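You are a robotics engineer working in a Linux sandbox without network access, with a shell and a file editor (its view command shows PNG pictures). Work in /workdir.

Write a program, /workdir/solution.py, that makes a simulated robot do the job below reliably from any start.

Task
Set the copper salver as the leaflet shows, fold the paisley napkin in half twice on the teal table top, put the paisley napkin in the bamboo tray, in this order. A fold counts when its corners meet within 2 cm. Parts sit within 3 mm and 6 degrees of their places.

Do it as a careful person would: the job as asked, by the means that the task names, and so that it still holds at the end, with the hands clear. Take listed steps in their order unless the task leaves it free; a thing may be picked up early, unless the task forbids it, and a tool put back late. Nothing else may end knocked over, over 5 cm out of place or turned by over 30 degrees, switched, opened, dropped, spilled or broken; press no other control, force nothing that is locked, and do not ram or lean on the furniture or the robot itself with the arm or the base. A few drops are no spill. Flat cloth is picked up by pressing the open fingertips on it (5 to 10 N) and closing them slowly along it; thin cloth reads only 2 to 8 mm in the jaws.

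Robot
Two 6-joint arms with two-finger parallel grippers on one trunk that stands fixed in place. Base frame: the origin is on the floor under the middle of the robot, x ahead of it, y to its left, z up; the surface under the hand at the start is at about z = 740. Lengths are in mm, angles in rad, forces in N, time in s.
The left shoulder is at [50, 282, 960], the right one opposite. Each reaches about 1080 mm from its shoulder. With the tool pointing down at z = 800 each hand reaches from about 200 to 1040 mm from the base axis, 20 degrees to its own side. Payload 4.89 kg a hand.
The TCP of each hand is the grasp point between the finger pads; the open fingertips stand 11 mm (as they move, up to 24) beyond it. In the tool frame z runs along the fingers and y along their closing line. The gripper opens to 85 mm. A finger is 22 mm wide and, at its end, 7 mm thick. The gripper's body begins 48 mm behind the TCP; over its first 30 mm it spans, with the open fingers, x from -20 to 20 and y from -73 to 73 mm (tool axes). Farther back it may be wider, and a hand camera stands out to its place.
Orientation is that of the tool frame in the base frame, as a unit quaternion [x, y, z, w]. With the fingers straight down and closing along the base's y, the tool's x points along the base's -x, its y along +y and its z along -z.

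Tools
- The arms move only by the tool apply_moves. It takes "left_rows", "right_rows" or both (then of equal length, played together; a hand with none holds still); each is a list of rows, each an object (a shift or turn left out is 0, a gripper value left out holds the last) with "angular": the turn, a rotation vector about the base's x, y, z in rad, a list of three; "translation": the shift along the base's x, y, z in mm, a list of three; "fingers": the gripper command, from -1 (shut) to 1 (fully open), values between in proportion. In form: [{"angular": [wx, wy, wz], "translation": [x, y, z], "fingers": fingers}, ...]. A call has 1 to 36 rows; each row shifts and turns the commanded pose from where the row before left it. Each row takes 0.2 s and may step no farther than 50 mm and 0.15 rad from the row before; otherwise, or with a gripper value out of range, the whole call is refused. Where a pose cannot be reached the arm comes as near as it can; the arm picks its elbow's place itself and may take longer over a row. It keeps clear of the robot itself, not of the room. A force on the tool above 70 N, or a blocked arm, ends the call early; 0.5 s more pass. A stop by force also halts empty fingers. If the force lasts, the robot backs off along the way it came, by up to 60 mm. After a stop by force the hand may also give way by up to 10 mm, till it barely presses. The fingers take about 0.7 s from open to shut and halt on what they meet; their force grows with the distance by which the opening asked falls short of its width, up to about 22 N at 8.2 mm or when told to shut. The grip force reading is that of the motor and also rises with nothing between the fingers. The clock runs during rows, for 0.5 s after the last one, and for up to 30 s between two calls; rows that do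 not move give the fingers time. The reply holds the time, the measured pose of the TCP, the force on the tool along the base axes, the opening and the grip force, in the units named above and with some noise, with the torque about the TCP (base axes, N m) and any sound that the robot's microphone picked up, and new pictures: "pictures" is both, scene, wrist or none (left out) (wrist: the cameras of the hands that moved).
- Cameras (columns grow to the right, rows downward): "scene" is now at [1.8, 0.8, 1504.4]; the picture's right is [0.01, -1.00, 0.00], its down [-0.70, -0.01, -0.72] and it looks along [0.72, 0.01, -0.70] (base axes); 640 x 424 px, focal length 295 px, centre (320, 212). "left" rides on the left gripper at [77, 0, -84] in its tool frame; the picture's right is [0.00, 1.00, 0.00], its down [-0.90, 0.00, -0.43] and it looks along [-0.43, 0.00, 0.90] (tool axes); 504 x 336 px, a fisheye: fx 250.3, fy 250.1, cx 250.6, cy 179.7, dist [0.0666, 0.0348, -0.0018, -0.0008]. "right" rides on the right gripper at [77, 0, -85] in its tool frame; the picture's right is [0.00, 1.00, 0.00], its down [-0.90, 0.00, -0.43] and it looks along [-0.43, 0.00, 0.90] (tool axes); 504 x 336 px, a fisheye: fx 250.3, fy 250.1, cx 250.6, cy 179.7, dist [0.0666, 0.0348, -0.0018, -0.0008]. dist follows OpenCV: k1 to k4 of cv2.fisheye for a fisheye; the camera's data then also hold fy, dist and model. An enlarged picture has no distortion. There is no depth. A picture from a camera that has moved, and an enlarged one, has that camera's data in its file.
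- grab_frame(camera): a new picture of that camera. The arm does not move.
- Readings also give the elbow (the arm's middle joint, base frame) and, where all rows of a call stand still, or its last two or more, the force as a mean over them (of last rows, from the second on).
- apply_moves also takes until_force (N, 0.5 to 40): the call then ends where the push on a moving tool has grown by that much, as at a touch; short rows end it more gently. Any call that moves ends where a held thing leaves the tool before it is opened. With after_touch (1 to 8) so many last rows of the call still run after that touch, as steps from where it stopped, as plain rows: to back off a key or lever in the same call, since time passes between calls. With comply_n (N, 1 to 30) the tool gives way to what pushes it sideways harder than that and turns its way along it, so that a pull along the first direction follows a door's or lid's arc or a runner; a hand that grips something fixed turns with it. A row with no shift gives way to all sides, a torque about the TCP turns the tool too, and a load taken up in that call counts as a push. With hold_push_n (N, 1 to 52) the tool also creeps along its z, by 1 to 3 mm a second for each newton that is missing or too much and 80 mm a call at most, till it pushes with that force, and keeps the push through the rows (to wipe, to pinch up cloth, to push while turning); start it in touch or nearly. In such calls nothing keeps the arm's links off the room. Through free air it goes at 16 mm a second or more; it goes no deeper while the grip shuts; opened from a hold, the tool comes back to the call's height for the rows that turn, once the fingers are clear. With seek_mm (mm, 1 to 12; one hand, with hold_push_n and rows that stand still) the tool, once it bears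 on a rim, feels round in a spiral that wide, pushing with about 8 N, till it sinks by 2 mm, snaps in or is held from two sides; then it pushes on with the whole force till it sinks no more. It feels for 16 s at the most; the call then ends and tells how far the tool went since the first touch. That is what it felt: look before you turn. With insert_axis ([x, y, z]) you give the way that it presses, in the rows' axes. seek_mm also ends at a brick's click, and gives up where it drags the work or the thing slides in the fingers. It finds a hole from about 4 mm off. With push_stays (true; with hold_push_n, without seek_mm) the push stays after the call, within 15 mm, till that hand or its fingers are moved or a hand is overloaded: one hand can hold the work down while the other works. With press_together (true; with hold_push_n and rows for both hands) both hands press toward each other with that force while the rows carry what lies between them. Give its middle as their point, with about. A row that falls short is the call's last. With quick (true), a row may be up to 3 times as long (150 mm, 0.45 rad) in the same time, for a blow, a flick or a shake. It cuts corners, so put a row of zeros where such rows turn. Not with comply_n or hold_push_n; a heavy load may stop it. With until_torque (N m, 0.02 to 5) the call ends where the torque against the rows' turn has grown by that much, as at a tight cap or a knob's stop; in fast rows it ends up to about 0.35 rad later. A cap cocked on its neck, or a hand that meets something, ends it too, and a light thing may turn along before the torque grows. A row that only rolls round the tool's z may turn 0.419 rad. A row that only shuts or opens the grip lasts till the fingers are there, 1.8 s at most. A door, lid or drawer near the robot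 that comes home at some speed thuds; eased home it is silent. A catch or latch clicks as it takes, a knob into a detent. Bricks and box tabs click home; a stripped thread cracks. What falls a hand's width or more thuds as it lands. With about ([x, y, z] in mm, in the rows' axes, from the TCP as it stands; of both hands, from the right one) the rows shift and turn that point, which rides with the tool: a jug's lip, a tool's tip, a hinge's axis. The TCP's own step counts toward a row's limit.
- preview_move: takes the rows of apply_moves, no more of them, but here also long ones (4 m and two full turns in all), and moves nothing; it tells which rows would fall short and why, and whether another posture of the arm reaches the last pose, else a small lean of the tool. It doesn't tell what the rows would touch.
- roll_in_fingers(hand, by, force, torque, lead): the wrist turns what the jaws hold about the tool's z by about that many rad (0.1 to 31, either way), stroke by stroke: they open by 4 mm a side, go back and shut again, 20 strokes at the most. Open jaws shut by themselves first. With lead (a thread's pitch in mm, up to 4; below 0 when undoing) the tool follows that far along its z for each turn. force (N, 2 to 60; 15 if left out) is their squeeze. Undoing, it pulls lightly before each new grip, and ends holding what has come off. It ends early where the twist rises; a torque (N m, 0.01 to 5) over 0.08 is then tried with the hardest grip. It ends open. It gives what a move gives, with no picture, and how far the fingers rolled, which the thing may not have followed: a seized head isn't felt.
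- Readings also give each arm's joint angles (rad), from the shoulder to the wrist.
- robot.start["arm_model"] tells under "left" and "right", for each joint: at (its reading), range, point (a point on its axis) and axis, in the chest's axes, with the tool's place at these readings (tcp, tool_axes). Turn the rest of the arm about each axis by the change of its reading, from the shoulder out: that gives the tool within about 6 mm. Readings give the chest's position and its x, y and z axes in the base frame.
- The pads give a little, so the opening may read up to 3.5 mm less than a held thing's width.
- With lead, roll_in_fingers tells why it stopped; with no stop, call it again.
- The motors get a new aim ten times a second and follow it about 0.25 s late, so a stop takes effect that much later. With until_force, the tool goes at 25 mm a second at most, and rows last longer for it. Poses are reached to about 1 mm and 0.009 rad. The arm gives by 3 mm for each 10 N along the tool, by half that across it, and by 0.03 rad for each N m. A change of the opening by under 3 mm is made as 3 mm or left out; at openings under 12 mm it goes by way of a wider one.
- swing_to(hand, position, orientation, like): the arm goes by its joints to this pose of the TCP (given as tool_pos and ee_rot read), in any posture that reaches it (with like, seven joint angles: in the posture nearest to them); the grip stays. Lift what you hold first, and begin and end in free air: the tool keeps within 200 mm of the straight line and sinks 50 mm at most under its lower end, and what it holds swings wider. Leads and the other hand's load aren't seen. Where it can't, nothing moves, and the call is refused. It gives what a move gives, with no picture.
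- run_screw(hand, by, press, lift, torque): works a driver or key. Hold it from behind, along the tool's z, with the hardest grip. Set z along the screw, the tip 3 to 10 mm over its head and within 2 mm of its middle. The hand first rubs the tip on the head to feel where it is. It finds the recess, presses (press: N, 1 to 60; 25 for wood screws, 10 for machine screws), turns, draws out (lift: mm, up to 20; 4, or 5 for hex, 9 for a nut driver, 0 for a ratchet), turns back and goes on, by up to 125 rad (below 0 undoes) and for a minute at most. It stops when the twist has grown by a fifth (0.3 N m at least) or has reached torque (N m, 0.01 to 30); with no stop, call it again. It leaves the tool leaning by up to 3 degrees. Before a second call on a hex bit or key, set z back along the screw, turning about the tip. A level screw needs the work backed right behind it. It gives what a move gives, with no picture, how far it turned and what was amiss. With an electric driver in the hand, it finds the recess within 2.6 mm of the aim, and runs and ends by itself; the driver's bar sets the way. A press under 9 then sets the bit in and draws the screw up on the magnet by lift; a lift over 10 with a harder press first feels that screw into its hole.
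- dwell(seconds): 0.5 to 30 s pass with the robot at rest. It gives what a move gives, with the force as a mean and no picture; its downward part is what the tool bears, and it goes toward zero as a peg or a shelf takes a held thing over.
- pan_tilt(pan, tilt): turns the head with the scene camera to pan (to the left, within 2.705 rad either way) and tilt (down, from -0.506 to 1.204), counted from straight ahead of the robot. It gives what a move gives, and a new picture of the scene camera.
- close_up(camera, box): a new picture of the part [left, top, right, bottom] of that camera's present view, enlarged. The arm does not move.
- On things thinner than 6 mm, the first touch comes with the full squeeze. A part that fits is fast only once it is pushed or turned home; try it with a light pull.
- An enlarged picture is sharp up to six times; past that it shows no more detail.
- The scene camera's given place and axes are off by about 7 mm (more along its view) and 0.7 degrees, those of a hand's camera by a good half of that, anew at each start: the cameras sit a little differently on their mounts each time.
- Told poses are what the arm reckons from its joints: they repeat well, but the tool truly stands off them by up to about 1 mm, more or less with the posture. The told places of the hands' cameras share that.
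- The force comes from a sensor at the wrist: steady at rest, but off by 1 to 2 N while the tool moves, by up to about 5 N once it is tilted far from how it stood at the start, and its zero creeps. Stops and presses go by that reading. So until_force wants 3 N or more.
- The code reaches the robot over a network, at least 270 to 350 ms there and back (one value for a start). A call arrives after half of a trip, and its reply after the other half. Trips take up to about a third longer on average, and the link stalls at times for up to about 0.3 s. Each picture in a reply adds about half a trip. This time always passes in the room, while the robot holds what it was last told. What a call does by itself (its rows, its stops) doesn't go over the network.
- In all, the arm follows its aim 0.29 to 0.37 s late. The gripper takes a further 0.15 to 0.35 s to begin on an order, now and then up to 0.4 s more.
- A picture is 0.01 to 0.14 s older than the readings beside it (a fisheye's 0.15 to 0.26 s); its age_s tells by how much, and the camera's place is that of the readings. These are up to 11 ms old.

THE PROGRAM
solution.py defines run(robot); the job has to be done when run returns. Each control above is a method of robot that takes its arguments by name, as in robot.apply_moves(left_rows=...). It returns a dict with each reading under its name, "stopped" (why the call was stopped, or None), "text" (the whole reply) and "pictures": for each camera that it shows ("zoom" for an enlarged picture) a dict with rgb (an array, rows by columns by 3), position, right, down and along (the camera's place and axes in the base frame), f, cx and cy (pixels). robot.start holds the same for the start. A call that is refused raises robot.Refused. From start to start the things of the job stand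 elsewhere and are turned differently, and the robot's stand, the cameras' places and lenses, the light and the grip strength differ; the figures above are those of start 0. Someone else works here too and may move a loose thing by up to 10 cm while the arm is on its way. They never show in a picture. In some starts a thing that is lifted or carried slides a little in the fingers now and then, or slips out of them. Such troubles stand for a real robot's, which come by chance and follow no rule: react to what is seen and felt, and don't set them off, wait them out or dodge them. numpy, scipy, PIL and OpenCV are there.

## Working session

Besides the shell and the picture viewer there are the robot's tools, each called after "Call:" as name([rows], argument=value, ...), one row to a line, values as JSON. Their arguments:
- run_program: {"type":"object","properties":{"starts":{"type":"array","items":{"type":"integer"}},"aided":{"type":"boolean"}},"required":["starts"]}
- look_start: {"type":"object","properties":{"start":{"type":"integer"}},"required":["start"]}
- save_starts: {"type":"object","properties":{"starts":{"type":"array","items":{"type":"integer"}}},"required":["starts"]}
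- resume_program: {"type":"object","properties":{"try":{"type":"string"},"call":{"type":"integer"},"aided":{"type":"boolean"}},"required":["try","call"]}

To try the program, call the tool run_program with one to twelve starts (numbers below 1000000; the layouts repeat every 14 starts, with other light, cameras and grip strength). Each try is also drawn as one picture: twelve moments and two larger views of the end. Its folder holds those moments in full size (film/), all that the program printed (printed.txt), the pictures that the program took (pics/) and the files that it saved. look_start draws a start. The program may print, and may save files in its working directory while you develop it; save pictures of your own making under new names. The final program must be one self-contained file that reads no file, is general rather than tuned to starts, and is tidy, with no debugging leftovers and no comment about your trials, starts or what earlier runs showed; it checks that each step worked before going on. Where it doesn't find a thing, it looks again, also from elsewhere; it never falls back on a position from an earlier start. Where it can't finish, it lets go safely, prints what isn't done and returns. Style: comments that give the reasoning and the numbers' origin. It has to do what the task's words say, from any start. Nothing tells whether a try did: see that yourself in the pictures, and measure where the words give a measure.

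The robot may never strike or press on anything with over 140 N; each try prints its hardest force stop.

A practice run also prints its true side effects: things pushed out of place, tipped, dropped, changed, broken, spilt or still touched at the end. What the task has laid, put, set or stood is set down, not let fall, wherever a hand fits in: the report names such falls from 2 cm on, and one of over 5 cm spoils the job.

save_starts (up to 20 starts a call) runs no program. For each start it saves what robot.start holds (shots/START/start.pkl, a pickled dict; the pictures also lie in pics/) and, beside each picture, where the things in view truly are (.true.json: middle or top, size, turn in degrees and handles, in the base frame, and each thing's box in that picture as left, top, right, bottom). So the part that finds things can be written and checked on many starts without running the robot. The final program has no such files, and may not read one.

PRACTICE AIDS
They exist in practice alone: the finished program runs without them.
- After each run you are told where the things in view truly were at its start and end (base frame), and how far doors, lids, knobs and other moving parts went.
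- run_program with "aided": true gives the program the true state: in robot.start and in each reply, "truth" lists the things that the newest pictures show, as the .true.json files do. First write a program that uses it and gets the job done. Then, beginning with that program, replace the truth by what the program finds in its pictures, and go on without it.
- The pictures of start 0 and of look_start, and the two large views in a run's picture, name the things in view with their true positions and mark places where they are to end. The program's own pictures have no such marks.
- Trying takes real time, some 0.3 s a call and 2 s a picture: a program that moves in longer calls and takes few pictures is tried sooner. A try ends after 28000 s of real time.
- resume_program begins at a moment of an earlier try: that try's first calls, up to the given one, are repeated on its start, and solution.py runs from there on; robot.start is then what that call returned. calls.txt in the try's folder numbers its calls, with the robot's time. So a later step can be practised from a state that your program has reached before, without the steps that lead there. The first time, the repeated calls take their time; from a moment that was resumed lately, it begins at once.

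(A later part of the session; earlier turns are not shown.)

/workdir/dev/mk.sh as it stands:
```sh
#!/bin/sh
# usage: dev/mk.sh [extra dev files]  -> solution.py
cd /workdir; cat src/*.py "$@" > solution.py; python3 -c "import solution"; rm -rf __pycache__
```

```bash
cd /workdir; cat src/e_tea.py
```

```text
# ---------------------------------------------------------------- the tea set: handling it

TEA = "left"                # the hand on the salver's side
CHECK = 0.33                # a rim that is there scores 0.4 to 0.85, chance alignments under 0.3


def posts(parts):
    """Parts as upright cylinders to keep clear of: rows of x, y, radius and top."""
    rows = [(0, 0, 0, 0)]
    for part in parts:
        kind, slant = part.kind, np.sin(part.tilt)
        if kind is LID:
            rows += [(*part.place[:2], 29, part.place[2] + 4 + 29 * slant),
                     (*(part.place + 20 * part.axis)[:2], 9, part.place[2] + 22)]
        else:
            rows += [(*end[:2], kind.radius, part.place[2] + kind.radius * slant) for end in (part.place, part.foot)]
        if kind is HOLDER and part.handle is None:
            rows.append((*part.place[:2], HANDLE, part.place[2]))
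        elif kind is HOLDER:
            end = part.place + (HANDLE - 9) * part.handle
            rows.append((*end[:2], 9, end[2] + 2))
    return np.array(rows, float)


def gaps(points, obstacles):
    """For every point and post: the level gap between them, and how far the post's top is higher."""
    return (length(points[..., None, :2] - obstacles[:, :2]) - obstacles[:, 2],
            obstacles[:, 3] - points[..., None, 2])


class TeaSet:
    """Sets the salver, one part at a time; each is looked at before, in and after the grip."""

    def __init__(self, rig, table, salver):
        self.rig, self.table, self.salver = rig, table, salver
        self.loose = []         # parts as last seen
        self.seated = []        # (kind, offset in the salver's frame) of the parts that are in place
        self.leaflet = salver.middle[0] + 110       # its foot is 115 mm or more behind the salver's middle

    # -- where things are

    def in_place(self, kind, offset):
        """The Part as it would stand at this offset on the salver."""
        place = at(self.salver.spot(offset), TABLE + kind.seat + kind.rim)
        handle = at(heading(self.salver.yaw + HANDLE_TURN), 0) if kind is HOLDER else None
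        return Part(kind, place, UP, handle)

    def others(self, part):
        return [one for one in self.loose if one is not part] + [self.in_place(*one) for one in self.seated]

    def watch_from(self, camera, height, yaw=0.0):
        """Bring the hand camera over a place, as near to looking straight down as reach allows."""
        for lean, back in lattice([-0.3, -0.1, 0.1], [0]).tolist() + lattice([0.1], np.arange(25, 300, 25)).tolist():
            rotation = pointing_down(yaw, lean)
            place = at(camera - [back, 0], TABLE + height) - rotation @ CAMERA
            if place[0] < self.leaflet - 60 and reachable(TEA, place, rotation):
                return self.rig.travel({TEA: (place, rotation)}, width=OPEN)
        raise Trouble("no place to look from is in reach")

    def seek_salver(self, view):
        """Score and Salver from a wide search in one view."""
        grid = level_grid(self.salver.middle - 240, self.salver.middle + 240, TABLE + 8, 4)
        _, middle, yaw = best_rectangle(is_copper(view.sample(grid)), grid, 2 * SALVER_HALF)
        return fit_salver([view], Salver(middle, yaw), 18)

    def measure_salver(self):
        """From straight above, where all four edges show alike."""
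        for offset in ((-20, 0), (-20, 0), (-90, 0), (-20, 0)):
            self.watch_from(self.salver.middle + offset, 265)
            view = self.rig.look(TEA)
            score, salver = max(fit_salver([view], self.salver, 6), self.seek_salver(view), key=lambda one: one[0])
            moved = length(salver.middle - self.salver.middle)
            if score > 0.25:
                self.salver = salver
            if score > 0.45 and moved < 25:
                return view
        raise Trouble("the salver was not found")

    def salver_has_moved(self):
        """With a part in the jaws half of the edge is hidden: too little to measure it by, but
        enough to notice that someone has put the salver elsewhere."""
        view = self.rig.look(TEA)
        score, _ = fit_salver([view], self.salver, 6)
        wide_score, wide = self.seek_salver(view) if score < 0.25 else (0, None)
        return wide_score > max(score + 0.1, 0.3) and length(wide.middle - self.salver.middle) > 20

    def survey(self):
        """Find the salver and all loose parts, from further places while some are missing."""
        wanted = {kind: count - sum(one is kind for one, _ in self.seated) for kind, count in KINDS.items()}
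        views = [self.measure_salver()]
        middle = self.salver.middle
        low = np.array([self.table.near - 90, middle[1] - 300])
        high = np.array([middle[0] + 150, self.table.left + 60])
        for offsets in ([(-80, 190), (-170, 130), (-150, -40)], [(-230, -90), (-240, 190), (-30, 230), (-30, 20)]):
            for offset in offsets:
                self.watch_from(middle + offset, 330)
                views.append(self.rig.look(TEA))
            self.loose = []
            found = [(score, kind, place, view) for kind in KINDS if wanted[kind]
                     for score, place, view in round_things(views, kind, low, high)]
            for score, kind, place, view in sorted(found, key=lambda one: -one[0]):
                if score > 0.28 and self.missing(wanted, kind) and self.is_free(place):
                    self.loose.append(Part(kind, place, UP, find_handle(view, place, UP) if kind is HOLDER else None))
            if not any(self.missing(wanted, kind) for kind in KINDS):
                return
        for kind in KINDS:          # what is still missing may lean on something
            found = [one for view in views for one in round_things([view], kind, low, high, 1.5)
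                     ] if self.missing(wanted, kind) else []
            tried = []
            for _, place, _ in sorted(found, key=lambda one: -one[0]):
                if self.missing(wanted, kind) and len(tried) < 4 and self.is_free(place) \
                        and all(length(place - other) > 25 for other in tried):
                    tried.append(place)
                    part = self.examine(kind, place)
                    self.loose += [part] if part and self.is_free(part.place) else []

    def missing(self, wanted, kind):
        return sum(part.kind is kind for part in self.loose) < wanted[kind]

    def is_free(self, place):
        """Two rims cannot be nearer than 50 mm, unless one part sits on the other."""
        return all(length((place - part.place)[:2]) > 44 for part in self.others(None))

    def examine(self, kind, guess):
        """The full pose of a part near a guess, from two sides; None if it is not there."""
        views = []
        for offset in ((-15, 0), (-50, 60), (-50, -60)):
            self.watch_from(guess[:2] + offset, max(225, guess[2] - TABLE + 170))
            views.append(self.rig.look_closely(TEA, guess, 75))
        circles = round_things(views[:1], kind, guess[:2] - 60, guess[:2] + 60, 1.5)
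        starts = [views[0].point(views[0].pixel(place), guess[2]) for _, place, _ in circles[:2]] or [guess]
        fits = [fit_leaning(kind, views[1:], start, 6) for start in starts]
        # Upright on the table, on the salver's floor or in its seat is far likelier than leaning.
        for height in {0, 4, kind.seat}:
            for start in starts:
                start = views[0].point(views[0].pixel(start), TABLE + height + kind.rim)
                score, part = fit_standing(kind, views[1:], start, 6)
                fits.append((score + 0.03, part))
        score, part = max(fits, key=lambda one: one[0])
        if score < CHECK + 0.03 or not any(looks_like(kind, view, part.place, part.axis) for view in views):
            return None
        if kind is HOLDER:
            handles = [find_handle(view, part.place, part.axis) for view in views]
            part.handle = next((one for one in handles if one is not None), None)
        return part

    # -- planning

    def clearance(self, places, rotations, width, obstacles):
        """The least gap between the gripper and its surroundings in each pose; -99 out of reach."""
        points = places[..., None, :] + gripper_points(width) @ np.swapaxes(rotations, -1, -2)
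        level, under = gaps(points, obstacles)
        room = np.maximum(level, -under).min((-1, -2))
        floor = TABLE + 12 * (self.salver.distance(points[..., :2]) < 3)
        room = np.minimum(room, 5 * (points[..., 2] - floor).min(-1))
        room = np.minimum(room, (self.leaflet + 0.25 * (points[..., 2] - TABLE) - points[..., 0]).min(-1))
        return np.where(reachable(TEA, places, rotations) & reachable(TEA, places + 75 * UP, rotations), room, -99)

    def plan_grip(self, part, goal):
        """The tool's orientations for taking a part and for setting it down at the goal.

        The wrist may lean about the closing line, which adds reach and keeps the pads upright.
        Room round the fingers counts most; then little turning and little lean.
        """
        kind, obstacles = part.kind, posts(self.others(part))
        yaws = np.linspace(-np.pi, np.pi, 72, endpoint=False)
        tipped = leaning(part.axis)
        take, put = part.foot + kind.grip * part.axis, goal.foot + kind.grip * UP
        best = (-np.inf, None, None)
        for lean in (0.0, 0.15, 0.3, 0.45, 0.6):
            first = np.array([pointing_down(yaw, lean) for yaw in yaws])
            second, pairs = first, lattice(range(72), range(72))
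            cost = 1.0 * abs(wrapped(yaws[pairs[:, 1]] - self.salver.yaw))
            if kind is HOLDER:      # the handle settles the turn, and must stay clear of the fingers
                handle = bearing(tipped.T @ part.handle)
                second, pairs = turn([0, 0, bearing(goal.handle) - handle]) @ first, np.tile(np.arange(72), (2, 1)).T
                askew = np.arcsin(abs(np.sin(yaws - handle)))
                cost = np.where(askew < 0.75, 8 * askew, 200)
            first = tipped @ first
            taking = self.clearance(take, first, kind.width + 16, obstacles)[pairs[:, 0]]
            putting = self.clearance(put, second, kind.width + 14, obstacles)[pairs[:, 1]]
            swing = abs(roll_of(TEA, take, first)[pairs[:, 0]] - roll_of(TEA, put, second)[pairs[:, 1]])
            worth = np.minimum(taking, 14) + np.minimum(putting, 8) - 1.5 * swing - 12 * lean - cost
            worth += 5 * np.minimum(np.minimum(taking, putting), 0)
            i, j = pairs[worth.argmax()]
            best = max(best, (worth.max(), first[i], second[j]), key=lambda one: one[0])
        if best[0] < -60:
            raise Trouble(f"there is no room or no reach to handle the {kind.name}")
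        return best[1:]

    def plan_carry(self, part, goal, last):
        """Poses that carry the held part to over its goal, with the tool ending in orientation last.

        A part may slide down in the fingers by as much as they overlap it, so it is carried
        that much higher than whatever lies on the way. A fall does less harm from low down, so of
        several curves over the table the lowest and shortest is taken.
        """
        rig, kind = self.rig, part.kind
        start, first = rig.place(TEA), rig.rotation(TEA)
        overlap = kind.top - kind.grip + fingertip(kind.width)
        rim = np.array([at(spot, 0) for spot in kind.radius * heading(np.arange(12) * np.pi / 6)] + [np.zeros(3)])
        body = part.foot - overlap * part.axis + rim @ leaning(part.axis).T
        if kind is HOLDER:
            body = np.vstack([body, part.foot + (17 - overlap) * part.axis + HANDLE * part.handle])
        shape = np.vstack([gripper_points(kind.width), (body - start) @ first])
        end = goal.foot - last @ first.T @ (part.foot - start)
        ends = rig.legs(TEA, [(end, last)])
        share = np.linspace(0, 1, 3 + int(max(length(end - start) / 15, length(np.diff(ends[:, 3:], axis=0)[0]) / 0.12)))
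        turns = np.array([turn(one[3:6]) @ pointing_down(one[6]) for one in np.linspace(*ends, len(share))])
        obstacles, share = posts(self.others(part)), share[:, None]
        best = (np.inf, None)
        for bend in lattice(steps(240, 60), steps(240, 60)) * min(1.0, length((end - start)[:2]) / 150):
            track = start[:2] + share * (end - start)[:2] + 2 * share * (1 - share) * bend
            points = np.c_[track, np.zeros(len(track))][:, None] + shape @ np.swapaxes(turns, 1, 2)
            level, under = gaps(points, obstacles)
            height = np.maximum(np.where(level < 9, under, 0).max((1, 2)), TABLE + 12 - points[..., 2].min(1)) + 3
            height = ndimage.maximum_filter1d(height, 3)
            places = np.c_[track, height]
            brink = np.maximum(self.table.near + 60 - track[:, 0], track[:, 1] - self.table.left + 60)
            stray = np.maximum(self.salver.middle[1] - 150 - track[:, 1], points[..., 0].max(1) - self.leaflet)
            cost = height - TABLE - kind.grip + 3 * np.maximum(np.maximum(brink, stray), 0)
            cost = (cost + 1000 * ~reachable(TEA, places, turns)).mean() * (50 + length(np.diff(track, axis=0)).sum())
            best = min(best, (cost, places), key=lambda one: one[0])
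        return list(zip(best[1], turns))

    # -- doing

    def recheck(self, part, span):
        """Measure a part afresh from where the hand is; Trouble if it is not within span mm."""
        view = self.rig.look_closely(TEA, part.place, 56)
        score, seen = fit_standing(part.kind, [view], part.place, span, part.axis)
        # Close by, the fingers and their mirror image spoil the colours; a clear rim is proof enough.
        if score < (CHECK if looks_like(part.kind, view, seen.place, seen.axis) else 0.5):
            raise Trouble(f"the {part.kind.name} is no longer where it was seen")
        part.place = seen.place
        return view

    def take(self, part, goal):
        """Grip a part; returns the orientation in which the tool is to set it down."""
        rig, kind = self.rig, part.kind
        if kind is HOLDER:
            self.watch_from(part.place[:2] - [40, 0], 225)
            view = self.recheck(part, 8)
            handle = find_handle(view, part.place, part.axis)
            part.handle = handle if handle is not None else part.handle
            if part.handle is None:
                raise Trouble("the handle of a glass holder was not seen")
        first, last = self.plan_grip(part, goal)
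        rise = kind.top - kind.grip + 36        # the fingertips stop 12 mm or more over the part
        rig.travel({TEA: (at(part.place, CLEAR), first)}, width=kind.width + 16)
        self.recheck(part, 8)
        rig.go(TEA, part.foot + (kind.grip + rise) * part.axis, first, step=20)
        view = self.recheck(part, 5)
        if kind is HOLDER and find_handle(view, part.place, part.axis, part.handle) is None:
            raise Trouble("the glass holder has been turned")
        rig.go(TEA, part.foot + (kind.grip + rise) * part.axis, first)
        row = {"translation": (-part.axis * rise / 10).tolist()}
        if rig.play({TEA: [row] * 10}, until_force=5):
            raise Trouble(f"the fingers met something on their way round the {kind.name}")
        self.recheck(part, 4)
        rig.jaws([TEA], 0)
        if abs(rig.width(TEA) - kind.width) > 5:
            raise Trouble(f"the jaws closed to {rig.width(TEA):.0f} mm, which is not the {kind.name}")
        jaws = rig.rotation(TEA)[:, 1]          # they have pushed the part to their middle
        part.place = part.place - jaws * (jaws @ (part.foot + kind.grip * part.axis - rig.place(TEA)))
        return last

    def shift_held(self, part, action):
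        """Do a move with a part in the jaws, keeping track of where the part is."""
        rig = self.rig
        before, old = rig.place(TEA), rig.rotation(TEA)
        try:
            result = action()
        finally:
            change = rig.rotation(TEA) @ old.T
            part.place, part.axis = rig.place(TEA) + change @ (part.place - before), change @ part.axis
            part.handle = None if part.handle is None else change @ part.handle
            if "left the tool" in (rig.now["stopped"] or "") or rig.width(TEA) < part.kind.width - 8:
                raise Lost(f"the {part.kind.name} slipped out of the fingers")
        return result

    def measure_held(self, part):
        """Where the part really is in the jaws; if the picture is unclear, the reckoning stands."""
        view = self.rig.look_closely(TEA, part.place - 6 * UP, 50)
        score, seen = fit_held(view, part, self.rig.rotation(TEA)[:, 1])
        if score < (0.25 if part.kind is LID else CHECK):
            return
        slid = length(seen.place - part.place) > 4
        part.place, part.axis = seen.place, seen.axis
        handle = find_handle(view, part.place, part.axis, part.handle) if part.kind is HOLDER else None
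        # Closing jaws turn a holder by up to 4 degrees, and this view is no better than that.
        if handle is not None and (slid or handle @ part.handle > np.cos(np.radians(7))):
            part.handle = handle if slid else unit(handle + part.handle)

    def align(self, part, goal, nudge):
        """Move the held part, at its present height, upright and straight over the goal."""
        change = leaning(part.axis).T if part.tilt > 0.035 else np.eye(3)
        if part.kind is HOLDER:
            change = turn([0, 0, wrapped(bearing(goal.handle) - bearing(change @ part.handle))]) @ change
        foot = part.foot if part.tilt > 0.035 else part.place - part.kind.rim * UP
        place = at(goal.foot[:2] + nudge, foot[2]) + change @ (self.rig.place(TEA) - foot)
        self.shift_held(part, lambda: self.rig.go(TEA, place, change @ self.rig.rotation(TEA), step=10))

    def carry(self, part, goal, last):
        rig = self.rig
        self.shift_held(part, lambda: rig.go(TEA, rig.place(TEA) + 12 * UP, step=10))
        way = self.plan_carry(part, goal, last)
        self.shift_held(part, lambda: rig.move({TEA: way}, step=25))

    def lower(self, part, goal, nudge=(0, 0)):
        """Lower the held part till it bears; says whether that is at the height of the goal.
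        If not, it is lifted again."""
        rig = self.rig
        for _ in range(2):
            self.measure_held(part)
            large = length((part.foot - goal.foot)[:2]) > 6 or part.tilt > 0.06
            self.align(part, goal, nudge)
            if not large:
                break
        # The deepest seat, a holder, takes a glass by 30 mm; the rings and the pot take 7 mm.
        entry = goal.foot[2] + (30 if part.kind is GLASS else 7)
        if part.foot[2] > entry + 5:
            self.shift_held(part, lambda: rig.sink(TEA, part.foot[2] - entry - 4, 4, 4))
        if not rig.now["stopped"]:
            self.shift_held(part, lambda: rig.sink(TEA, part.foot[2] - goal.foot[2] + 5, 1.2, 4))
        if part.foot[2] > goal.foot[2] + 3:
            self.measure_held(part)         # it may only have slid in the fingers
        if part.foot[2] < goal.foot[2] + 3:
            return True
        self.shift_held(part, lambda: rig.go(TEA, rig.place(TEA) + max(5, entry + 6 - part.foot[2]) * UP, step=6))
        return False

    def put(self, part, goal, last):
        """Carry the held part to its place and seat it; failing that, take it back."""
        origin, first = copy.copy(part), self.rig.rotation(TEA)
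        self.carry(part, goal, last)
        # Every seat has 1.5 to 2 mm of play. If the foot stays up on its edge, feel round it.
        for nudge in [np.zeros(2)] * 2 + list(2.2 * heading(np.radians([0, 180, 60, 240, 120, 300]))):
            if self.salver_has_moved():
                break
            if self.lower(part, goal, nudge):
                return
        if origin.tilt < 0.06 and self.salver.distance(origin.place[:2]) > 40:
            self.carry(part, origin, first)
            self.lower(part, origin)
        raise Trouble(f"the {part.kind.name} does not go into its seat")

    def let_go(self, kind):
        """Set down whatever is held, open only a little among the other parts, and rise."""
        rig = self.rig
        if rig.now[TEA + "_grip_force"] > 8 and rig.width(TEA) > 8 and not rig.now["stopped"]:
            rig.sink(TEA, rig.place(TEA)[2] - TABLE - kind.grip + 3, 2, 4)
        if rig.width(TEA) > 8:
            rig.jaws([TEA], min(OPEN, max(rig.width(TEA), kind.width + 14)))
        rig.go(TEA, at(rig.place(TEA), max(CLEAR, rig.place(TEA)[2] + 35)), step=15, strict=False)

    def inspect(self, kind, offset):
        """After letting go: (is the part well in its place, the Part as seen or None)."""
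        self.measure_salver()
        goal = self.in_place(kind, offset)
        view = self.rig.look_closely(TEA, goal.place, 56)
        score, part = fit_standing(kind, [view], goal.place, 6)
        if kind is HOLDER:
            part.handle = find_handle(view, part.place, UP)
        if score < CHECK + 0.07 or not is_seated(part, goal):
            part = self.examine(kind, goal.place)
        return part is not None and is_seated(part, goal), part

    def set_part(self, kind, ring):
        """Bring one part of a kind to a ring, or onto the part that stands there."""
        under = [offset for _, offset in self.seated if length(offset - ring) < 10]
        offset = under[0] if under else ring
        part, problem = None, None
        for _ in range(8):
            try:
                if part is None:
                    self.survey()
                    there = [one for one in self.loose if one.kind is kind]
                    if not there:
                        raise Trouble(f"no loose {kind.name} was found")
                    part = min(there, key=lambda one: length(one.place[:2] - self.salver.spot(ring)))
                try:
                    goal = self.in_place(kind, offset)
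                    self.put(part, goal, self.take(part, goal))
                finally:
                    self.let_go(kind)
                self.loose = [one for one in self.loose if one is not part]
                done, part = self.inspect(kind, offset)
                if done:
                    local = (part.place[:2] - self.salver.middle) @ level_turn(self.salver.yaw)
                    # It is within the ring's play of the middle, and the picture is good to 1 mm.
                    self.seated.append((kind, offset if under else (local + ring) / 2))
                    return
                problem = f"the {kind.name} does not sit as it should"
            except Trouble as trouble:
                part, problem = None, trouble
            print(f"Again: {problem}")
        raise Trouble(problem)

    def set_all(self):
        """In the leaflet's order; the far side of each pair first, so nothing is carried over it."""
        self.set_part(POT, POT_RING)
        self.set_part(LID, POT_RING)
        for kind in (HOLDER, GLASS):
            for ring in HOLDER_RINGS:
                self.set_part(kind, ring)


def is_seated(part, goal):
    """Inside the task's 3 mm and 6 degrees, with a margin for the measurement."""
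    turned = 0.0
    if part.kind is HOLDER:
        turned = np.inf if part.handle is None else abs(wrapped(bearing(part.handle) - bearing(goal.handle)))
    return length((part.place - goal.place)[:2]) < 2.8 and abs(part.place - goal.place)[2] < 3.5 \
        and part.tilt < np.radians(4) and turned < np.radians(3.5)
```

```bash
cd /workdir; cat src/f_cloth.py
```

```text
# ---------------------------------------------------------------- the napkin: what it looks like

FLAT, HALF = 341.0, 168.0       # the napkin's side, and what a fold with its round crease leaves of it
BORDER = 19.0                   # from the hem to the blue band of the print
TRAY, TRAY_RIM, TRAY_FLOOR = 245.0, 28.0, 5.0       # the tray's side, and its heights over the table
CORNERS = np.array([[-1, 1], [-1, -1], [1, -1], [1, 1]])    # near left, near right, far right, far left


def rectangle(middle, size, yaw=0.0):
    return middle + (CORNERS * np.array(size) / 2) @ level_turn(yaw).T


def extent(corners):
    """A four-cornered outline's length from near to far, and its width."""
    return length(CORNERS.T @ corners) / 2


def is_spread(corners):
    return bool(extent(corners).min() > (FLAT + HALF) / 2)


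def facing(corners):
    """An outline's yaw, as the mean over its four sides."""
    ahead, left = CORNERS.T @ corners
    return float(bearing(ahead + [left[1], -left[0]]))


def within(corners, places, margin=0.0):
    """Which places lie in a rectangular outline, widened by the margin."""
    local = (places[..., :2] - corners.mean(0)) @ level_turn(facing(corners))
    return (abs(local) < extent(corners) / 2 + margin).all(-1)


def is_teal(rgb):
    """Teal has as much green in it as blue; the napkin's blue has far less."""
    return (coolness(rgb) > 0.1) & (rgb[..., 1] > 0.6 * rgb[..., 2] + 0.4 * rgb[..., 0])


def is_bamboo(rgb):
    return (blueness(rgb) < -0.085) & (redness(rgb) < 0.18)


def patch_with_most(mask, marks):
    """The connected part of a mask that holds most of the marks; none if that is under 80."""
    labels, _ = ndimage.label(mask)
    votes = np.bincount(labels[marks & mask], minlength=1)
    return (labels == votes.argmax()) & (votes.max() >= 80)


def cloth_points(view, grid, tray):
    """The points of a 1 mm grid that the napkin covers, and those of the blue band on its top layer.

    The napkin is the pale patch with blue on it. Glare takes half of the colour out of the teal,
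    so pale is what lies less than 40 % of the way from the napkin's own cream to the teal. Where
    the tray is, the same goes for the way to the bamboo's yellow.
    """
    rgb = view.sample(grid)
    cloth = band = np.zeros(grid.shape[:2], bool)
    if is_teal(rgb).any():
        table = np.median(rgb[is_teal(rgb)], 0)
        lit = rgb.max(-1) > 0.55 * table[1]         # unlike the black fingers
        blue = ndimage.binary_opening((blueness(rgb) > blueness(table) + 0.055) & (redness(rgb) > -0.4) & lit)
        band = blue & patch_with_most(ndimage.binary_dilation(blue, iterations=6), blue)    # 12 mm bridges its dots
    if band.any():
        cream = ground_colour(rgb[ndimage.binary_dilation(band, iterations=5)])
        pale = (redness(rgb) > 0.6 * redness(cream) + 0.4 * redness(table)) & lit
        wood = is_bamboo(rgb) & within(tray, grid, 25)
        if wood.any():
            yellow = blueness(rgb) < 0.6 * blueness(cream) + 0.4 * np.median(blueness(rgb[wood]))
            pale &= ~(yellow & (redness(rgb) < 0.18) & within(tray, grid, 25))
        cloth = patch_with_most(ndimage.binary_opening(ndimage.binary_closing(blue | pale, iterations=3), iterations=2), band)
    return grid[cloth][:, :2], grid[band][:, :2]


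def outermost(points, direction):
    return points[np.argsort(points @ direction)[-3:]].mean(0)


def outline_of(points, like, near, far):
    """The four corners of a patch, in the order that fits an earlier outline best. It was sought
    between two values of x; a side that is cut off there gets the length that it had before."""
    yaw = np.radians(cv2.minAreaRect(points.astype(np.float32))[2])
    corners = np.array([outermost(points, way) for way in CORNERS @ level_turn(yaw).T])
    corners = min((np.roll(corners, count, 0) for count in range(4)),
                  key=lambda one: abs(extent(one) - extent(like)).sum() + 60 * abs(wrapped(facing(one) - facing(like))))
    for end, other in ((0, 3), (3, 0), (1, 2), (2, 1)):
        side = unit(corners[end] - corners[other])
        if (corners[end, 0] < near + 6 and side[0] < -0.7) or (corners[end, 0] > far - 6 and side[0] > 0.7):
            corners[end] = corners[other] + side * length(like[end] - like[other])
    return corners


# ---------------------------------------------------------------- the napkin: handling it

CLOTH = "right"             # the hand on the tray's side
OVERHANG = 24.0             # the cloth is stiff enough to stand out so far; at 35 mm it hangs down
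GAP = 4.0                   # between the fingertips and the table's brink as they take the overhang
TILT = np.radians(60)       # of the tool from the vertical as they do; more is out of the wrist's range
APART = 132.0               # the least distance at which the two hands can work side by side


def tip_pose(side, tip, tilt, yaw=0.0):
    """The pose that has the shut fingertips at a place, pointing down and ahead by the tilt.
    The jaws close over and under the cloth, and the camera is out of the way to that side."""
    rotation = turn([0, 0, yaw]) @ turn([0, -tilt, 0]) @ pointing_down(-SIDE[side] * np.pi / 2)
    return tip - fingertip(0) * rotation[:, 2], rotation


class Napkin:
    """Folds the napkin and lays it in the tray.

    A pinch from above leaves a ruck that spoils a fold. So an edge is slid a little over the
    table's brink, taken by its faces, and laid over like a page, the rest staying on the table.
    """

    def __init__(self, rig, table, salver, middle, tray):
        self.rig, self.brink, self.salver = rig, table.near, salver
        self.corners = rectangle(middle, (FLAT, FLAT))      # the outlines as last seen
        self.tray = rectangle(tray, (TRAY, TRAY))

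    # -- where things are

    def watch(self, corners, spare):
        """Bring the camera over an outline. Turned to the right, it has a wide view along x that
        is free of the fingers from 10 degrees right of the vertical to 36 degrees left of it."""
        low, high = corners.min(0) - spare, corners.max(0) + spare
        height = max(260, (high[1] - low[1]) / 0.9)
        rotation = pointing_down(np.pi / 2)
        place = at(low + [100, 0.19 * height], TABLE + height) - rotation @ CAMERA
        self.rig.travel({CLOTH: (within_reach(CLOTH, place, rotation), rotation), "left": parked("left")}, width=OPEN)

    def measure_brink(self):
        """The x of the table's near edge, from straight above, where its front face is hidden."""
        for aside, span in ((0, 70), (-200, 150)):
            middle = np.array([self.brink, self.corners[:, 1].mean() + aside])
            self.watch(rectangle(middle, (110, 110)), 35)
            grid = level_grid(middle - [span, 60], middle + [span, 170], TABLE, 0.5)
            profile = np.median(redness(self.rig.look(CLOTH).sample(grid)), 1)
            teal = profile < np.median(profile[:20]) - 0.08
            if teal.sum() > 8 and np.median(profile[:20]) > -0.08:
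                self.brink = float(grid[teal.argmax(), 0, 0])
                return
        raise Trouble("the table's edge was not seen")

    def measure_tray(self):
        for spare in (35, 35, 110, 35):
            self.watch(self.tray, spare)
            before = self.tray.mean(0)
            grid = level_grid(before - 300, before + 300, TABLE + TRAY_RIM, 3)
            score, middle, yaw = best_rectangle(is_bamboo(self.rig.look(CLOTH).sample(grid)), grid, (TRAY, TRAY), 25)
            if score > 0.3:
                self.tray = rectangle(middle, (TRAY, TRAY), yaw)
            if score > 0.55 and length(middle - before) < 30:
                return
        raise Trouble("the tray was not found")

    def measure(self, expected):
        """Find the napkin's outline, which should be about the expected one; returns the points
        of its blue band. The floor is as pale as the napkin, and so is the leaflet, which may
        touch it as it lies at first; so the search keeps between the two."""
        near, far = self.brink + 3, self.brink + (FLAT - 6 if is_spread(expected) else 600)
        self.corners = expected
        for spare in (35, 35, 110, 35):
            self.watch(self.corners, spare)
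            before = self.corners.mean(0)
            view = self.rig.look_closely(CLOTH, at(before, TABLE), extent(expected).max() * 0.6 + 2 * spare - 30)
            grid = level_grid((near, before[1] - 330), (far, before[1] + 330), TABLE + 2)
            points, band = cloth_points(view, grid, self.tray)
            if len(points):
                self.corners = outline_of(points, expected, near, far)
                if length(self.corners.mean(0) - before) < 25 and abs(extent(self.corners) - extent(expected)).max() < 30:
                    return band
        raise Trouble("the napkin was not found in the shape that it should have")

    def far_corner(self, hand, expected, height):
        """While a hand holds the near edge up, its camera sees the far corner on its side.
        The reckoning is good to 1 cm, so what seems to lie much further off is something else."""
        view = self.rig.look_closely(hand, at(expected, TABLE), 80)
        points, _ = cloth_points(view, level_grid(expected - 70, expected + 70, TABLE + height), self.tray)
        corner = outermost(points, [1, SIDE[hand]]) if len(points) else expected
        return corner if length(corner - expected) < 30 else expected

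    def lane(self, wanted, right, left):
        """The y nearest to the wanted one that leaves so much room to the tray and to the salver."""
        low = self.tray[:, 1].max() + right
        high = rectangle(self.salver.middle, 2 * SALVER_HALF, self.salver.yaw)[:, 1].min() - left
        return float(np.clip(wanted, low, high)) if low < high else (low + high) / 2

    def squared(self, near, y):
        """The outline as it would lie square to the table, with its near edge at that x. The napkin
        is cut a degree askew; spread out, its edges matter, as both corners must overhang alike."""
        corners = self.corners - self.corners.mean(0)
        yaw = bearing(corners[3] - corners[2]) - np.pi / 2 if is_spread(corners) else facing(corners)
        corners = corners @ level_turn(yaw)
        return corners + [near - corners[:2, 0].mean(), y]

    # -- sliding

    def drag(self, aim):
        """Slide the napkin under pressing fingertips till its outline is the aim, and look.

        It clings to itself more than to the table, so folded layers go together under one open
        hand. Spread out it would wrinkle, so both hands draw it, near its sides.
        """
        rig, corners = self.rig, self.corners
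        yaw, middle = facing(corners), corners.mean(0)
        swing, way = wrapped(facing(aim) - yaw), aim.mean(0) - middle
        if is_spread(corners):
            inset = OVERHANG + 25 if way[0] < 5 else FLAT / 2
            spots = {hand: (corner + level_turn(yaw) @ [inset, -25 * SIDE[hand]], yaw - SIDE[hand] * np.pi / 2)
                     for hand, corner in zip(SIDE, corners)}
            width, push = 0, 6
        else:
            spots, width, push = {CLOTH: (middle, -swing / 2)}, OPEN, 8
        # The push is taken up at 16 mm a second, so the fingertips start only 8 mm up.
        height = TABLE + TRAY_FLOOR * within(self.tray, middle) + fingertip(width) + 8
        rig.travel({hand: (at(spot, height), pointing_down(own)) for hand, (spot, own) in spots.items()}, width=width)
        shares = np.linspace(0, 1, 3 + int(max(length(way) / 8, abs(swing) / 0.07)))
        rows = {}
        for hand, (spot, _) in spots.items():
            track = [share * way + level_turn(share * swing) @ (spot - middle) for share in shares]
            rows[hand] = [{"translation": [*step, 0], "angular": [0, 0, swing * shares[1]]}
                          for step in np.diff(track, axis=0).tolist()] + [STILL]
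        rig.play({hand: [STILL] * 5 for hand in spots}, hold_push_n=push)
        place, rotation = rig.place(CLOTH)[:2], rig.rotation(CLOTH)
        rig.play(rows, hold_push_n=push)
        # Even if that was stopped, the napkin has gone as far as the hand has.
        expected = rig.place(CLOTH)[:2] + (corners - place) @ (rig.rotation(CLOTH) @ rotation.T)[:2, :2].T
        self.withdraw(spots, [45 * UP])
        self.measure(expected)

    def withdraw(self, hands, offsets):
        ways = {hand: [(self.rig.place(hand) + offset, None) for offset in offsets] for hand in hands}
        with suppress(Lost):        # cloth that clung to the fingers has dropped off, as it should
            self.rig.move(ways, step=10, strict=False)

    def turn_left(self, quarters, y):
        """Turn the folded napkin so that another side faces the robot, all of it on the table."""
        self.corners = np.roll(self.corners, quarters, 0)
        self.drag(self.squared(self.brink + 12, y))

    def slide_to_brink(self, y, overhang):
        """A push of a few mm is lost in the cloth's give, so too much overhang is taken well back."""
        for _ in range(7):
            miss = self.squared(self.brink - overhang, y) - self.corners
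            if abs(miss[:2, 0].mean()) < 4 and abs(miss[:2, 0]).max() < 6 and abs(miss[:2, 1].mean()) < 15 \
                    and abs(miss[3, 1] - miss[0, 1]) < 12:
                return
            self.drag(self.squared(self.brink - (5 if miss[:2, 0].mean() > 4 else overhang), y))
        raise Trouble("the napkin does not slide to the table's edge")

    # -- lifting

    def holds(self, hand):
        """Empty jaws shut to under 0.9 mm; one layer of the cloth reads 1.5 mm or more."""
        return 1.1 < self.rig.width(hand) < 25

    def take_edge(self, y, overhang, grips, width):
        """Slide the napkin to the brink at that y and shut the jaws over and under its overhang.
        From its outline, grips gives each hand's camera side and y. Returns the fingertips' places."""
        rig = self.rig
        for _ in range(3):
            self.slide_to_brink(y, overhang)
            tips = {hand: (side, np.array([self.brink - GAP, own, TABLE - 1]))
                    for hand, (side, own) in grips(self.corners).items()}
            ways = {hand: [tip_pose(side, tip + [-30, 0, 90], TILT / 2), tip_pose(side, tip - [40, 0, 0], TILT)]
                    for hand, (side, tip) in tips.items()}
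            rig.travel({hand: way[0] for hand, way in ways.items()}, width=width)
            rig.move({hand: way[1:] for hand, way in ways.items()}, step=30)
            rig.move({hand: [tip_pose(side, tip, TILT)] for hand, (side, tip) in tips.items()}, step=10)
            rig.jaws(tips, 0)
            if all(map(self.holds, tips)):
                return {hand: tip for hand, (_, tip) in tips.items()}
            print("Again: the jaws missed the napkin's edge")
            rig.jaws(tips, width)
            rig.move({hand: way[::-1] for hand, way in ways.items()}, step=15, strict=False)
            self.measure(self.corners)
        raise Trouble("the napkin's edge was not caught")

    def let_go(self, hands, ahead):
        """Open, and wipe the hem that stands in the jaws down in the direction ahead; a wide stroke
        of the fingers would ruck the top layer. If a step was cut short with the cloth held up or
        at the brink, it is first laid on the table, far enough in not to slide off."""
        rig = self.rig
        places = {hand: rig.place(hand) for hand in hands if self.holds(hand)}
        if any(place[2] > TABLE + 60 or place[0] < self.brink + 10 for place in places.values()):
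            rig.move({hand: [(at(place, max(place[2], TABLE + 60)), None),
                             (np.array([max(place[0], self.brink + 130), place[1], TABLE + 60]), None)]
                      for hand, place in places.items()}, step=15, strict=False)
        rig.jaws(hands, min(map(rig.width, hands)) + 12)
        self.withdraw(hands, [at(35 * ahead, 10), at(35 * ahead, 60)])

    def attempt(self, hands, ahead, action):
        """Do something with the cloth in the jaws and let go. If it is cut short, as by a slip,
        it is begun anew, provided that the napkin has fallen back into the shape that it had."""
        for last in (False, False, True):
            try:
                try:
                    return action()
                finally:
                    self.let_go(hands, ahead)
            except Trouble as trouble:
                if last:
                    raise
                print(f"Again: {trouble}")
                self.measure(self.corners)

    def lay_over(self, y):
        """Lay the near edge on the far one, with the napkin's middle at that y. Returns the far
        corners, as they were seen before the top layer hid them."""
        first = is_spread(self.corners)
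        inset = 16 if first else 22         # a finger is 22 mm wide; the strip's two hems may differ by 6 mm

        def grips(corners):
            left = corners[0, 1] - inset
            return {"left": ("left", left), "right": ("right", min(corners[1, 1] + inset, left - APART))}

        def follow(places, marks):
            """Marks are the fingertips' offsets from their places, and the share of the tilt left."""
            self.rig.move({hand: [tip_pose(hand, places[hand] + mark[:3], mark[3] * TILT) for mark in marks]
                           for hand in SIDE}, step=15, strict=False)

        # The strip's lower layer stands out 4 mm further than is seen from above.
        tips = self.take_edge(y, OVERHANG, grips, 55) if first else self.take_edge(y, OVERHANG - 4, grips, 65)
        held, far = dict(zip(SIDE, self.corners)), dict(zip(SIDE, self.corners[::-1]))
        # Up and a little back: that draws the far edge 106 mm nearer, into easy reach, and leaves
        # the lifted half taut. The strip's far corner on the right is its crease, 12 mm high.
        follow(tips, np.array([(-10, 0, 25, 0.85), (-28, 0, 70, 0.6), (-47, 0, 125, 0.45), (23, 0, 150, 0.3)]))
        far = {hand: self.far_corner(hand, far[hand] - [106, 0], 2 if first or hand == "left" else 12) for hand in SIDE}
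        # Then over and down, aiming short by the cloth in the jaws. The cloth hangs straight, so
        # a slope of 45 degrees lays it without slack; the hands stop 24 mm up, too high to crumple
        # it. They keep their distance; of the strip's corners, the left ones are the napkin's own.
        # As measured, one layer runs straighter to the jaws than two do and so needs them further
        # ahead, and the left corners curl a little inwards.
        further, curl = (21, 3) if first else (7, 3)
        aside = np.mean([far[hand][1] - held[hand][1] for hand in (SIDE if first else ["left"])]) + curl
        ends = {hand: np.array([far[hand][0] - (tip[0] - held[hand][0]) + further, tip[1], TABLE])
                for hand, tip in tips.items()}
        follow(ends, np.array([(-160, 0.2 * aside, 135, 0.15), (-103, 0.7 * aside, 100, 0),
                               (-60, aside, 60, 0), (-26, aside, 24, 0)]))
        return far

    def fold(self, y):
        """Fold, and check by the blue band that the top layer's corners lie on those under them."""
        first = is_spread(self.corners)
        far = self.attempt(SIDE, heading(0.0), lambda: self.lay_over(y))
        band = self.measure(np.array([far["left"] - [HALF, 0], far["right"] - [HALF, 0], far["right"], far["left"]]))
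        for hand in SIDE if first else ["left"]:
            outward = level_turn(facing(self.corners)) @ [1, SIDE[hand]]
            apart = length(outermost(band, outward) + BORDER * outward - far[hand])
            if apart > 20 + 5:      # the task's 2 cm, and this measurement's error
                raise Trouble(f"the fold's corners lie {apart:.0f} mm apart")

    def fold_once(self):
        self.measure_brink()
        self.measure_tray()
        self.measure(self.corners)
        # The strip's corners will sweep 20 mm past its ends as it is turned.
        self.fold(self.lane(self.corners[:, 1].mean(), FLAT / 2 + 45, FLAT / 2 + 45))

    def fold_again(self):
        y = self.lane(self.corners[:, 1].mean(), FLAT / 2 + 45, FLAT / 2 + 45)
        self.turn_left(1, y)
        # Near the robot's middle both arms reach; each camera stands out 100 mm to the side.
        self.fold(self.lane(np.clip(y, -120, -20), HALF / 2 + 100, HALF / 2 + 100))

    def carry(self, y):
        """Held by its open edge, the corners cannot shift. Hanging free it would fan out, so it
        is drawn low, round to the right and over the tray's left rim, with its crease trailing.
        Returns the outline that it should then have."""
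        tip = self.take_edge(y, OVERHANG, lambda corners: {CLOTH: ("left", corners[:, 1].mean())}, 75)[CLOTH]
        yaw = facing(self.tray) + np.pi / 2
        end = self.tray.mean(0) - 45 * heading(yaw)     # the hem falls 40 mm beyond the fingertips
        marks = [(tip + [-10, 0, 25], 0.9, 0), (tip + [10, 0, 110], 0.7, 0.1)]
        marks += [(at(end + back * heading(yaw), TABLE + z), share, yaw)
                  for back, z, share in ((230, 110, 0.5), (150, 80, 0.5), (40, 69, 0.3), (0, TRAY_FLOOR + 18, 0))]
        self.rig.move({CLOTH: [tip_pose("left", place, share * TILT, own) for place, share, own in marks]},
                      step=15, strict=False)
        return rectangle(self.tray.mean(0), extent(self.corners), yaw)

    def lay_in_tray(self):
        self.measure_tray()
        for quarters in (2, 0, 0, 0):       # the second fold left the open edge on the far side
            if within(self.tray, self.corners.mean(0), -45):
                self.drag(rectangle(self.tray.mean(0), extent(self.corners), facing(self.tray) + np.pi / 2))
            else:
                y = self.lane(self.corners[:, 1].mean(), HALF / 2 + 130, HALF / 2 + 50)
                self.turn_left(quarters, y)
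                self.measure(self.attempt([CLOTH], heading(facing(self.tray) - np.pi / 2), lambda: self.carry(y)))
            self.measure_tray()
            if within(self.tray, self.corners, -5).all():       # the wall is 5 mm thick
                return
            print("Again: the napkin does not lie wholly in the tray")
        raise Trouble("the napkin does not lie wholly in the tray")
```

```bash
cd /workdir; cat src/z_run.py; cat dev/x5.py dev/x5run.py dev/dbg.py dev/x4.py; cat dev/sum.py
```

```text
# ---------------------------------------------------------------- the job

@dataclass
class Table:
    near: float         # x of the edge towards the robot
    left: float         # y of the edge on the robot's left


def layout_in(view):
    """The table, the salver and the middles of the napkin and the tray, to a few cm."""
    grid = level_grid((400, -1100), (1400, 1000), TABLE, 4)
    rgb = view.sample(grid)
    teal = ndimage.binary_opening(is_teal(rgb), iterations=2)
    top = patch_with_most(teal, teal)
    if not top.any():
        raise Trouble("the teal table was not seen")
    hull = cv2.convexHull(np.argwhere(top)[:, ::-1].astype(np.int32))
    top = cv2.fillConvexPoly(np.zeros(top.shape, np.uint8), hull, 1) > 0
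    # The table's front face, 30 mm of teal under the edge, looks like 22 mm more of the top.
    table = Table(np.percentile(grid[top][:, 0], 0.5) + 22, np.percentile(grid[top][:, 1], 99.7))
    score, middle, yaw = best_rectangle(is_copper(rgb) & top, grid, 2 * SALVER_HALF)
    if score < 0.3:
        raise Trouble("the salver was not seen")
    grey = np.log(rgb.mean(-1) + 20)
    busy = ndimage.uniform_filter(abs(grey - ndimage.uniform_filter(grey, 3)), 3) > 0.03
    score, napkin, _ = best_rectangle(busy & top & ~teal, grid, (FLAT, FLAT), 60)
    if score < 0.2:
        raise Trouble("the napkin was not seen")
    score, tray, _ = best_rectangle(top & ~teal & (grid[..., 1] < napkin[1] - FLAT / 2), grid, (TRAY, TRAY))
    if score < 0.3:
        raise Trouble("the tray was not seen")
    return table, Salver(middle, yaw), napkin, tray


def get_ready(rig, hand):
    """Look over the table with the head and calibrate a hand's camera; returns the layout.
    Each new attempt turns the head another way and uses another part of the napkin's print."""
    for pan, tilt, spot in ((0, 0.75, (-75, 70)), (0.15, 0.6, (-75, 30)), (-0.15, 0.9, (-30, 70))):
        rig.park()
        try:
            layout = layout_in(View(rig.robot.pan_tilt(pan=pan, tilt=tilt)["pictures"]["scene"]))
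            rig.calibrate(hand, layout[2] + np.array(spot) * [1, SIDE[hand]])
            return layout
        except Trouble as trouble:
            problem = trouble
            print(f"Again: {problem}")
    raise problem


def run(robot):
    rig = Rig(robot)
    to_do = ["set the salver", "fold the napkin in half", "fold it in half again", "put it in the tray"]
    try:
        table, salver, _, _ = get_ready(rig, TEA)
        tea = TeaSet(rig, table, salver)
        tea.set_all()
        to_do.pop(0)
        table, _, middle, tray = get_ready(rig, CLOTH)
        napkin = Napkin(rig, table, tea.salver, middle, tray)
        for step in (napkin.fold_once, napkin.fold_again, napkin.lay_in_tray):
            step()
            to_do.pop(0)
        print("Done: the salver is set and the napkin lies folded twice in the tray.")
    except Trouble as trouble:
        print(f"Stopped, as {trouble}. Not done: {'; '.join(to_do)}.")
    try:
        rig.park()
    except Trouble as trouble:
        print(f"The hands could not be drawn back, as {trouble}.")

# resume test-bed for the release of a fold
def bare_rig(robot):
    rig=Rig.__new__(Rig); rig.robot=robot; rig.now=robot.start
    rig.error={h:np.zeros(6) for h in SIDE}; rig.gains={h:np.ones(3) for h in SIDE}
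    return rig
IMS=[]
def snap(rig,tag,cams=('left',)):
    for c in cams:
        r=rig.robot.close_up(camera=c,box=[130,120,370,300]); im=r['pictures']['zoom']['rgb'][...,::-1].copy()
        im=cv2.resize(im,(400,300),interpolation=cv2.INTER_AREA); cv2.putText(im,tag,(4,16),0,.55,(0,0,255),2); IMS.append(im)
    t=[t for t in r.get('truth') or [] if t['name']=='paisley napkin']
    print(tag,np.round(t[0]['own_corners']).astype(int).tolist() if t else None,[round(rig.width(h),1) for h in SIDE],np.round(rig.place('left')))
def save(cols=4):
    ims=IMS+[IMS[0]*0]*(-len(IMS)%cols)
    cv2.imwrite('seq.png',np.vstack([np.hstack(ims[i:i+cols]) for i in range(0,len(ims),cols)]))
def run(robot):
    rig=bare_rig(robot); both=('left','right')
    ends={'left':np.array([766.,4,740]),'right':np.array([788.,-128,740])}
    def follow(marks): rig.move({h:[tip_pose(h,ends[h]+[-b,0,z],s*TILT) for b,z,s in marks] for h in SIDE},step=15,strict=False)
    follow(((130,135,.15),(70,100,0),(25,60,0))); snap(rig,'z60')
    follow(((10,40,0),)); snap(rig,'z40')
    follow(((0,26,0),)); snap(rig,'z26',both)
    rig.jaws(SIDE,14); snap(rig,'open14',both)
    for k in ((35,0,10),):
        rig.move({h:[(rig.place(h)+k,None)] for h in SIDE},step=8,strict=False); snap(rig,'%s'%(k,),both)
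    save()


# ===== development wrapper (not part of the final program)
import pickle, sys, time, traceback
LOG=[]; TXT=[]; TRUTH={}
def D(*a): TXT.append(' '.join(np.array2string(np.asarray(x,float),precision=2,suppress_small=True) if isinstance(x,(np.ndarray,float)) else str(x) for x in a))
_print=print
def print(*a): _print(*a); D('PRINT',*a)
class Spy:
    def __init__(s,r): s.r=r; s.start=r.start; s.Refused=r.Refused; s.n=0; s.state=r.start
    def __getattr__(s,name):
        def call(**k):
            r=getattr(s.r,name)(**k); s.n+=1
            if 'left_tool_pos' in r: s.state=r
            if r.get('truth'): TRUTH['t']=r['truth']
            st=[f.name for f in traceback.extract_stack()[:-1] if f.name not in('<lambda>','call','look','look_closely','<module>','run','_run','run_path','_run_code','_run_module_code','_run_module_as_main')]
            if r.get('stopped') and 'until_force' not in k: D(s.n,'STOP',r['stopped'][:90],'/'.join(st))
            for c,p in r['pictures'].items():
                cam=k.get('camera',c); rig=TRUTH.get('rig')
                LOG.append(dict(tag='%d %s'%(s.n,'/'.join(st[-2:])),n=s.n,cam=cam,pic=p,err=None if rig is None or cam=='scene' else rig.error[cam],gains=None if rig is None or cam=='scene' else rig.gains[cam],truth=r.get('truth'),state={a:b for a,b in s.state.items() if a not in('pictures','text','arm_model','truth')}))
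            TRUTH['n']=s.n
            return r
        return call
_NM={'sugar pot':POT,'sugar pot lid':LID,'glass holder':HOLDER,'guest glass':GLASS}
def true_part(part):
    best=None
    for t in TRUTH.get('t') or []:
        if _NM.get(t['name']) is part.kind:
            p=np.array(t['centre'])+[0,0,part.kind.rim-part.kind.top/2]; a=np.radians(t['yaw'])
            if part.kind is HOLDER: p[:2]-=9.3*heading(a)
            if best is None or length(p-part.place)<length(best[0]-part.place): best=(p,a,t['tilt'])
    return best
def spy_fit(name):
    f=globals()[name]
    def g(*a,**k):
        t0=time.process_time(); sc,o=f(*a,**k); who=sys._getframe(1).f_code.co_name
        if isinstance(o,Salver):
            t=[t for t in TRUTH.get('t') or [] if t['name']=='copper salver']
            D(TRUTH['n'],name,who,sc,o.middle,float(np.degrees(o.yaw)),*(['ERR',o.middle-t[0]['centre'][:2]] if t else []))
        else:
            t=true_part(o); D(TRUTH['n'],name,who,o.kind.name,sc,o.place,'tilt',float(np.degrees(o.tilt)),*(['ERR',o.place-t[0],t[2]] if t else []),'cpu %.1f'%(time.process_time()-t0))
        return sc,o
    globals()[name]=g
for _n in('fit_standing','fit_leaning','fit_held','fit_salver'): spy_fit(_n)
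def spy_method(cls,name,after):
    f=getattr(cls,name)
    def g(self,*a,**k):
        r=f(self,*a,**k); after(self,r,*a); return r
    g.__name__=name; setattr(cls,name,g)
spy_method(Rig,'__init__',lambda s,r,*a:TRUTH.update(rig=s))
spy_method(Rig,'calibrate',lambda s,r,h,*a:D('calib',h,s.error[h]*[1,1,1,1e3,1e3,1e3],s.gains[h]))
spy_method(TeaSet,'survey',lambda s,r:D(TRUTH['n'],'survey',*[x for p in s.loose for x in (p.kind.name,p.place[:2],None if p.handle is None else int(np.degrees(bearing(p.handle))))]))
spy_method(TeaSet,'plan_grip',lambda s,r,*a:D(TRUTH['n'],'grip',*[np.array([bearing(-R[:,0]),np.arccos(min(1,-R[2,2]))]) for R in r]))
spy_method(TeaSet,'plan_carry',lambda s,r,p,*a:D(TRUTH['n'],'carry',*[int(q[2]-p.kind.grip-TABLE) for q,_ in r[::3]]))
spy_method(TeaSet,'align',lambda s,r,p,g,n:D(TRUTH['n'],'aligned',p.foot-g.foot,n))
spy_method(TeaSet,'lower',lambda s,r,p,g,*a:D(TRUTH['n'],'lower',r,p.foot-g.foot,bool(s.rig.now['stopped'])))
_run=run
def run(robot):
    try: _run(Spy(robot))
    except Exception as e: D(traceback.format_exc()); _print('CRASH',repr(e)[:100],traceback.extract_tb(e.__traceback__)[-1].name)
    finally:
        pickle.dump(LOG,open('log.pkl','wb')); open('dbg.txt','w').write('\n'.join(TXT)+'\n')

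STARTS={545.4:0,626.3:1,693.0:2,544.4:3,674.4:4,684.9:5,595.9:6,395.5:7,631.7:8,720.2:9,683.9:10,652.7:11,576.5:12,512.9:13}
def I(x): return str(np.round(x).astype(int).tolist()).replace(' ','')
def tnap():
    for t in TRUTH.get('t') or []:
        if t['name']=='paisley napkin': return t
def _meas(s,r,*a):
    t=tnap(); o=[s.brink,0]
    D(TRUTH['n'],'seen',I(s.corners-o),*(['T',I(np.array(t['own_corners'])[:,:2]-o),'top',int(t['top_z']-740)] if t else []))
    if sys._getframe(2).f_code.co_name=='fold': D('   top',*[I(outermost(r,w)+BORDER*w-o) for w in (level_turn(facing(s.corners))@[1,k] for k in (1,-1))])
    if t and t['lies_open']<.7 and sys._getframe(3).f_code.co_name!='slide_to_brink':
        C=np.array(t['own_corners']); D('   d03',I((C[0]-C[3])[:2]),'d12',I((C[1]-C[2])[:2]),*(['d32',I((C[3]-C[2])[:2]),'MAX %.0f'%max(length(a-c) for a in C for c in C)] if t['lies_open']<.4 else []))
spy_method(Napkin,'measure',_meas)
def _far(s,r,h,e,z):
    t=tnap(); o=[s.brink,0]
    D(TRUTH['n'],'far',h[0],I(r-o),'exp',I(r-e),*(['T',I(np.array(t['own_corners'])[:,:2]-o)] if t and h=='right' else []),s.rig.width(h))
spy_method(Napkin,'far_corner',_far)
spy_method(Napkin,'measure_brink',lambda s,r:D('brink',s.brink))
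def _tray(s,r):
    t=[t for t in TRUTH.get('t') or [] if t['name']=='guest basket']
    D('tray',I(s.tray.mean(0)),*(['err',I(s.tray.mean(0)-t[0]['top'][:2]),int((np.degrees(facing(s.tray))-t[0]['yaw']+45)%90-45)] if t else []))
spy_method(Napkin,'measure_tray',_tray)
spy_method(Napkin,'take_edge',lambda s,r,*a:D(TRUTH['n'],'scoop',[s.rig.width(h) for h in r]))
def hide(rig):
    rig.robot.pan_tilt(pan=2.5,tilt=-0.4)
    rig.move({h:[(at(rig.place(h),max(950,rig.place(h)[2])),None),(np.array([250,650*SIDE[h],950]),pointing_down(SIDE[h]*1.5))] for h in SIDE},step=45,strict=False)
# usage: sum.py RUNNO : one line of cloth numbers per start + troubles
import sys,glob,re
for d in sorted(glob.glob('/workdir/runs/%03d_start*'%int(sys.argv[1])),key=lambda d:int(d.split('start')[1])):
    T=open(d+'/dbg.txt').read().split('\n')
    k=[re.sub(r'^\d+ ','',l.strip()) for l in T if re.search('d03|scoop',l)]
    print(d.split('start')[1],' | '.join(k[:2]+k[3:5]+k[6:]))
    for l in T:
        if re.search('STOP|Error',l): print('     ',l[:150])
```

```bash
cd /workdir; sed -i 's/further, curl = (21, 3) if first else (7, 3)/further, curl = (21, 3) if first else (9, 3)/' src/f_cloth.py; dev/mk.sh dev/dbg.py dev/x4.py; ls runs | tail -8
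```

```text
040_start77
040_start78
041_start62
041_start65
041_start78
041_start79
041_start80
041_start81
```

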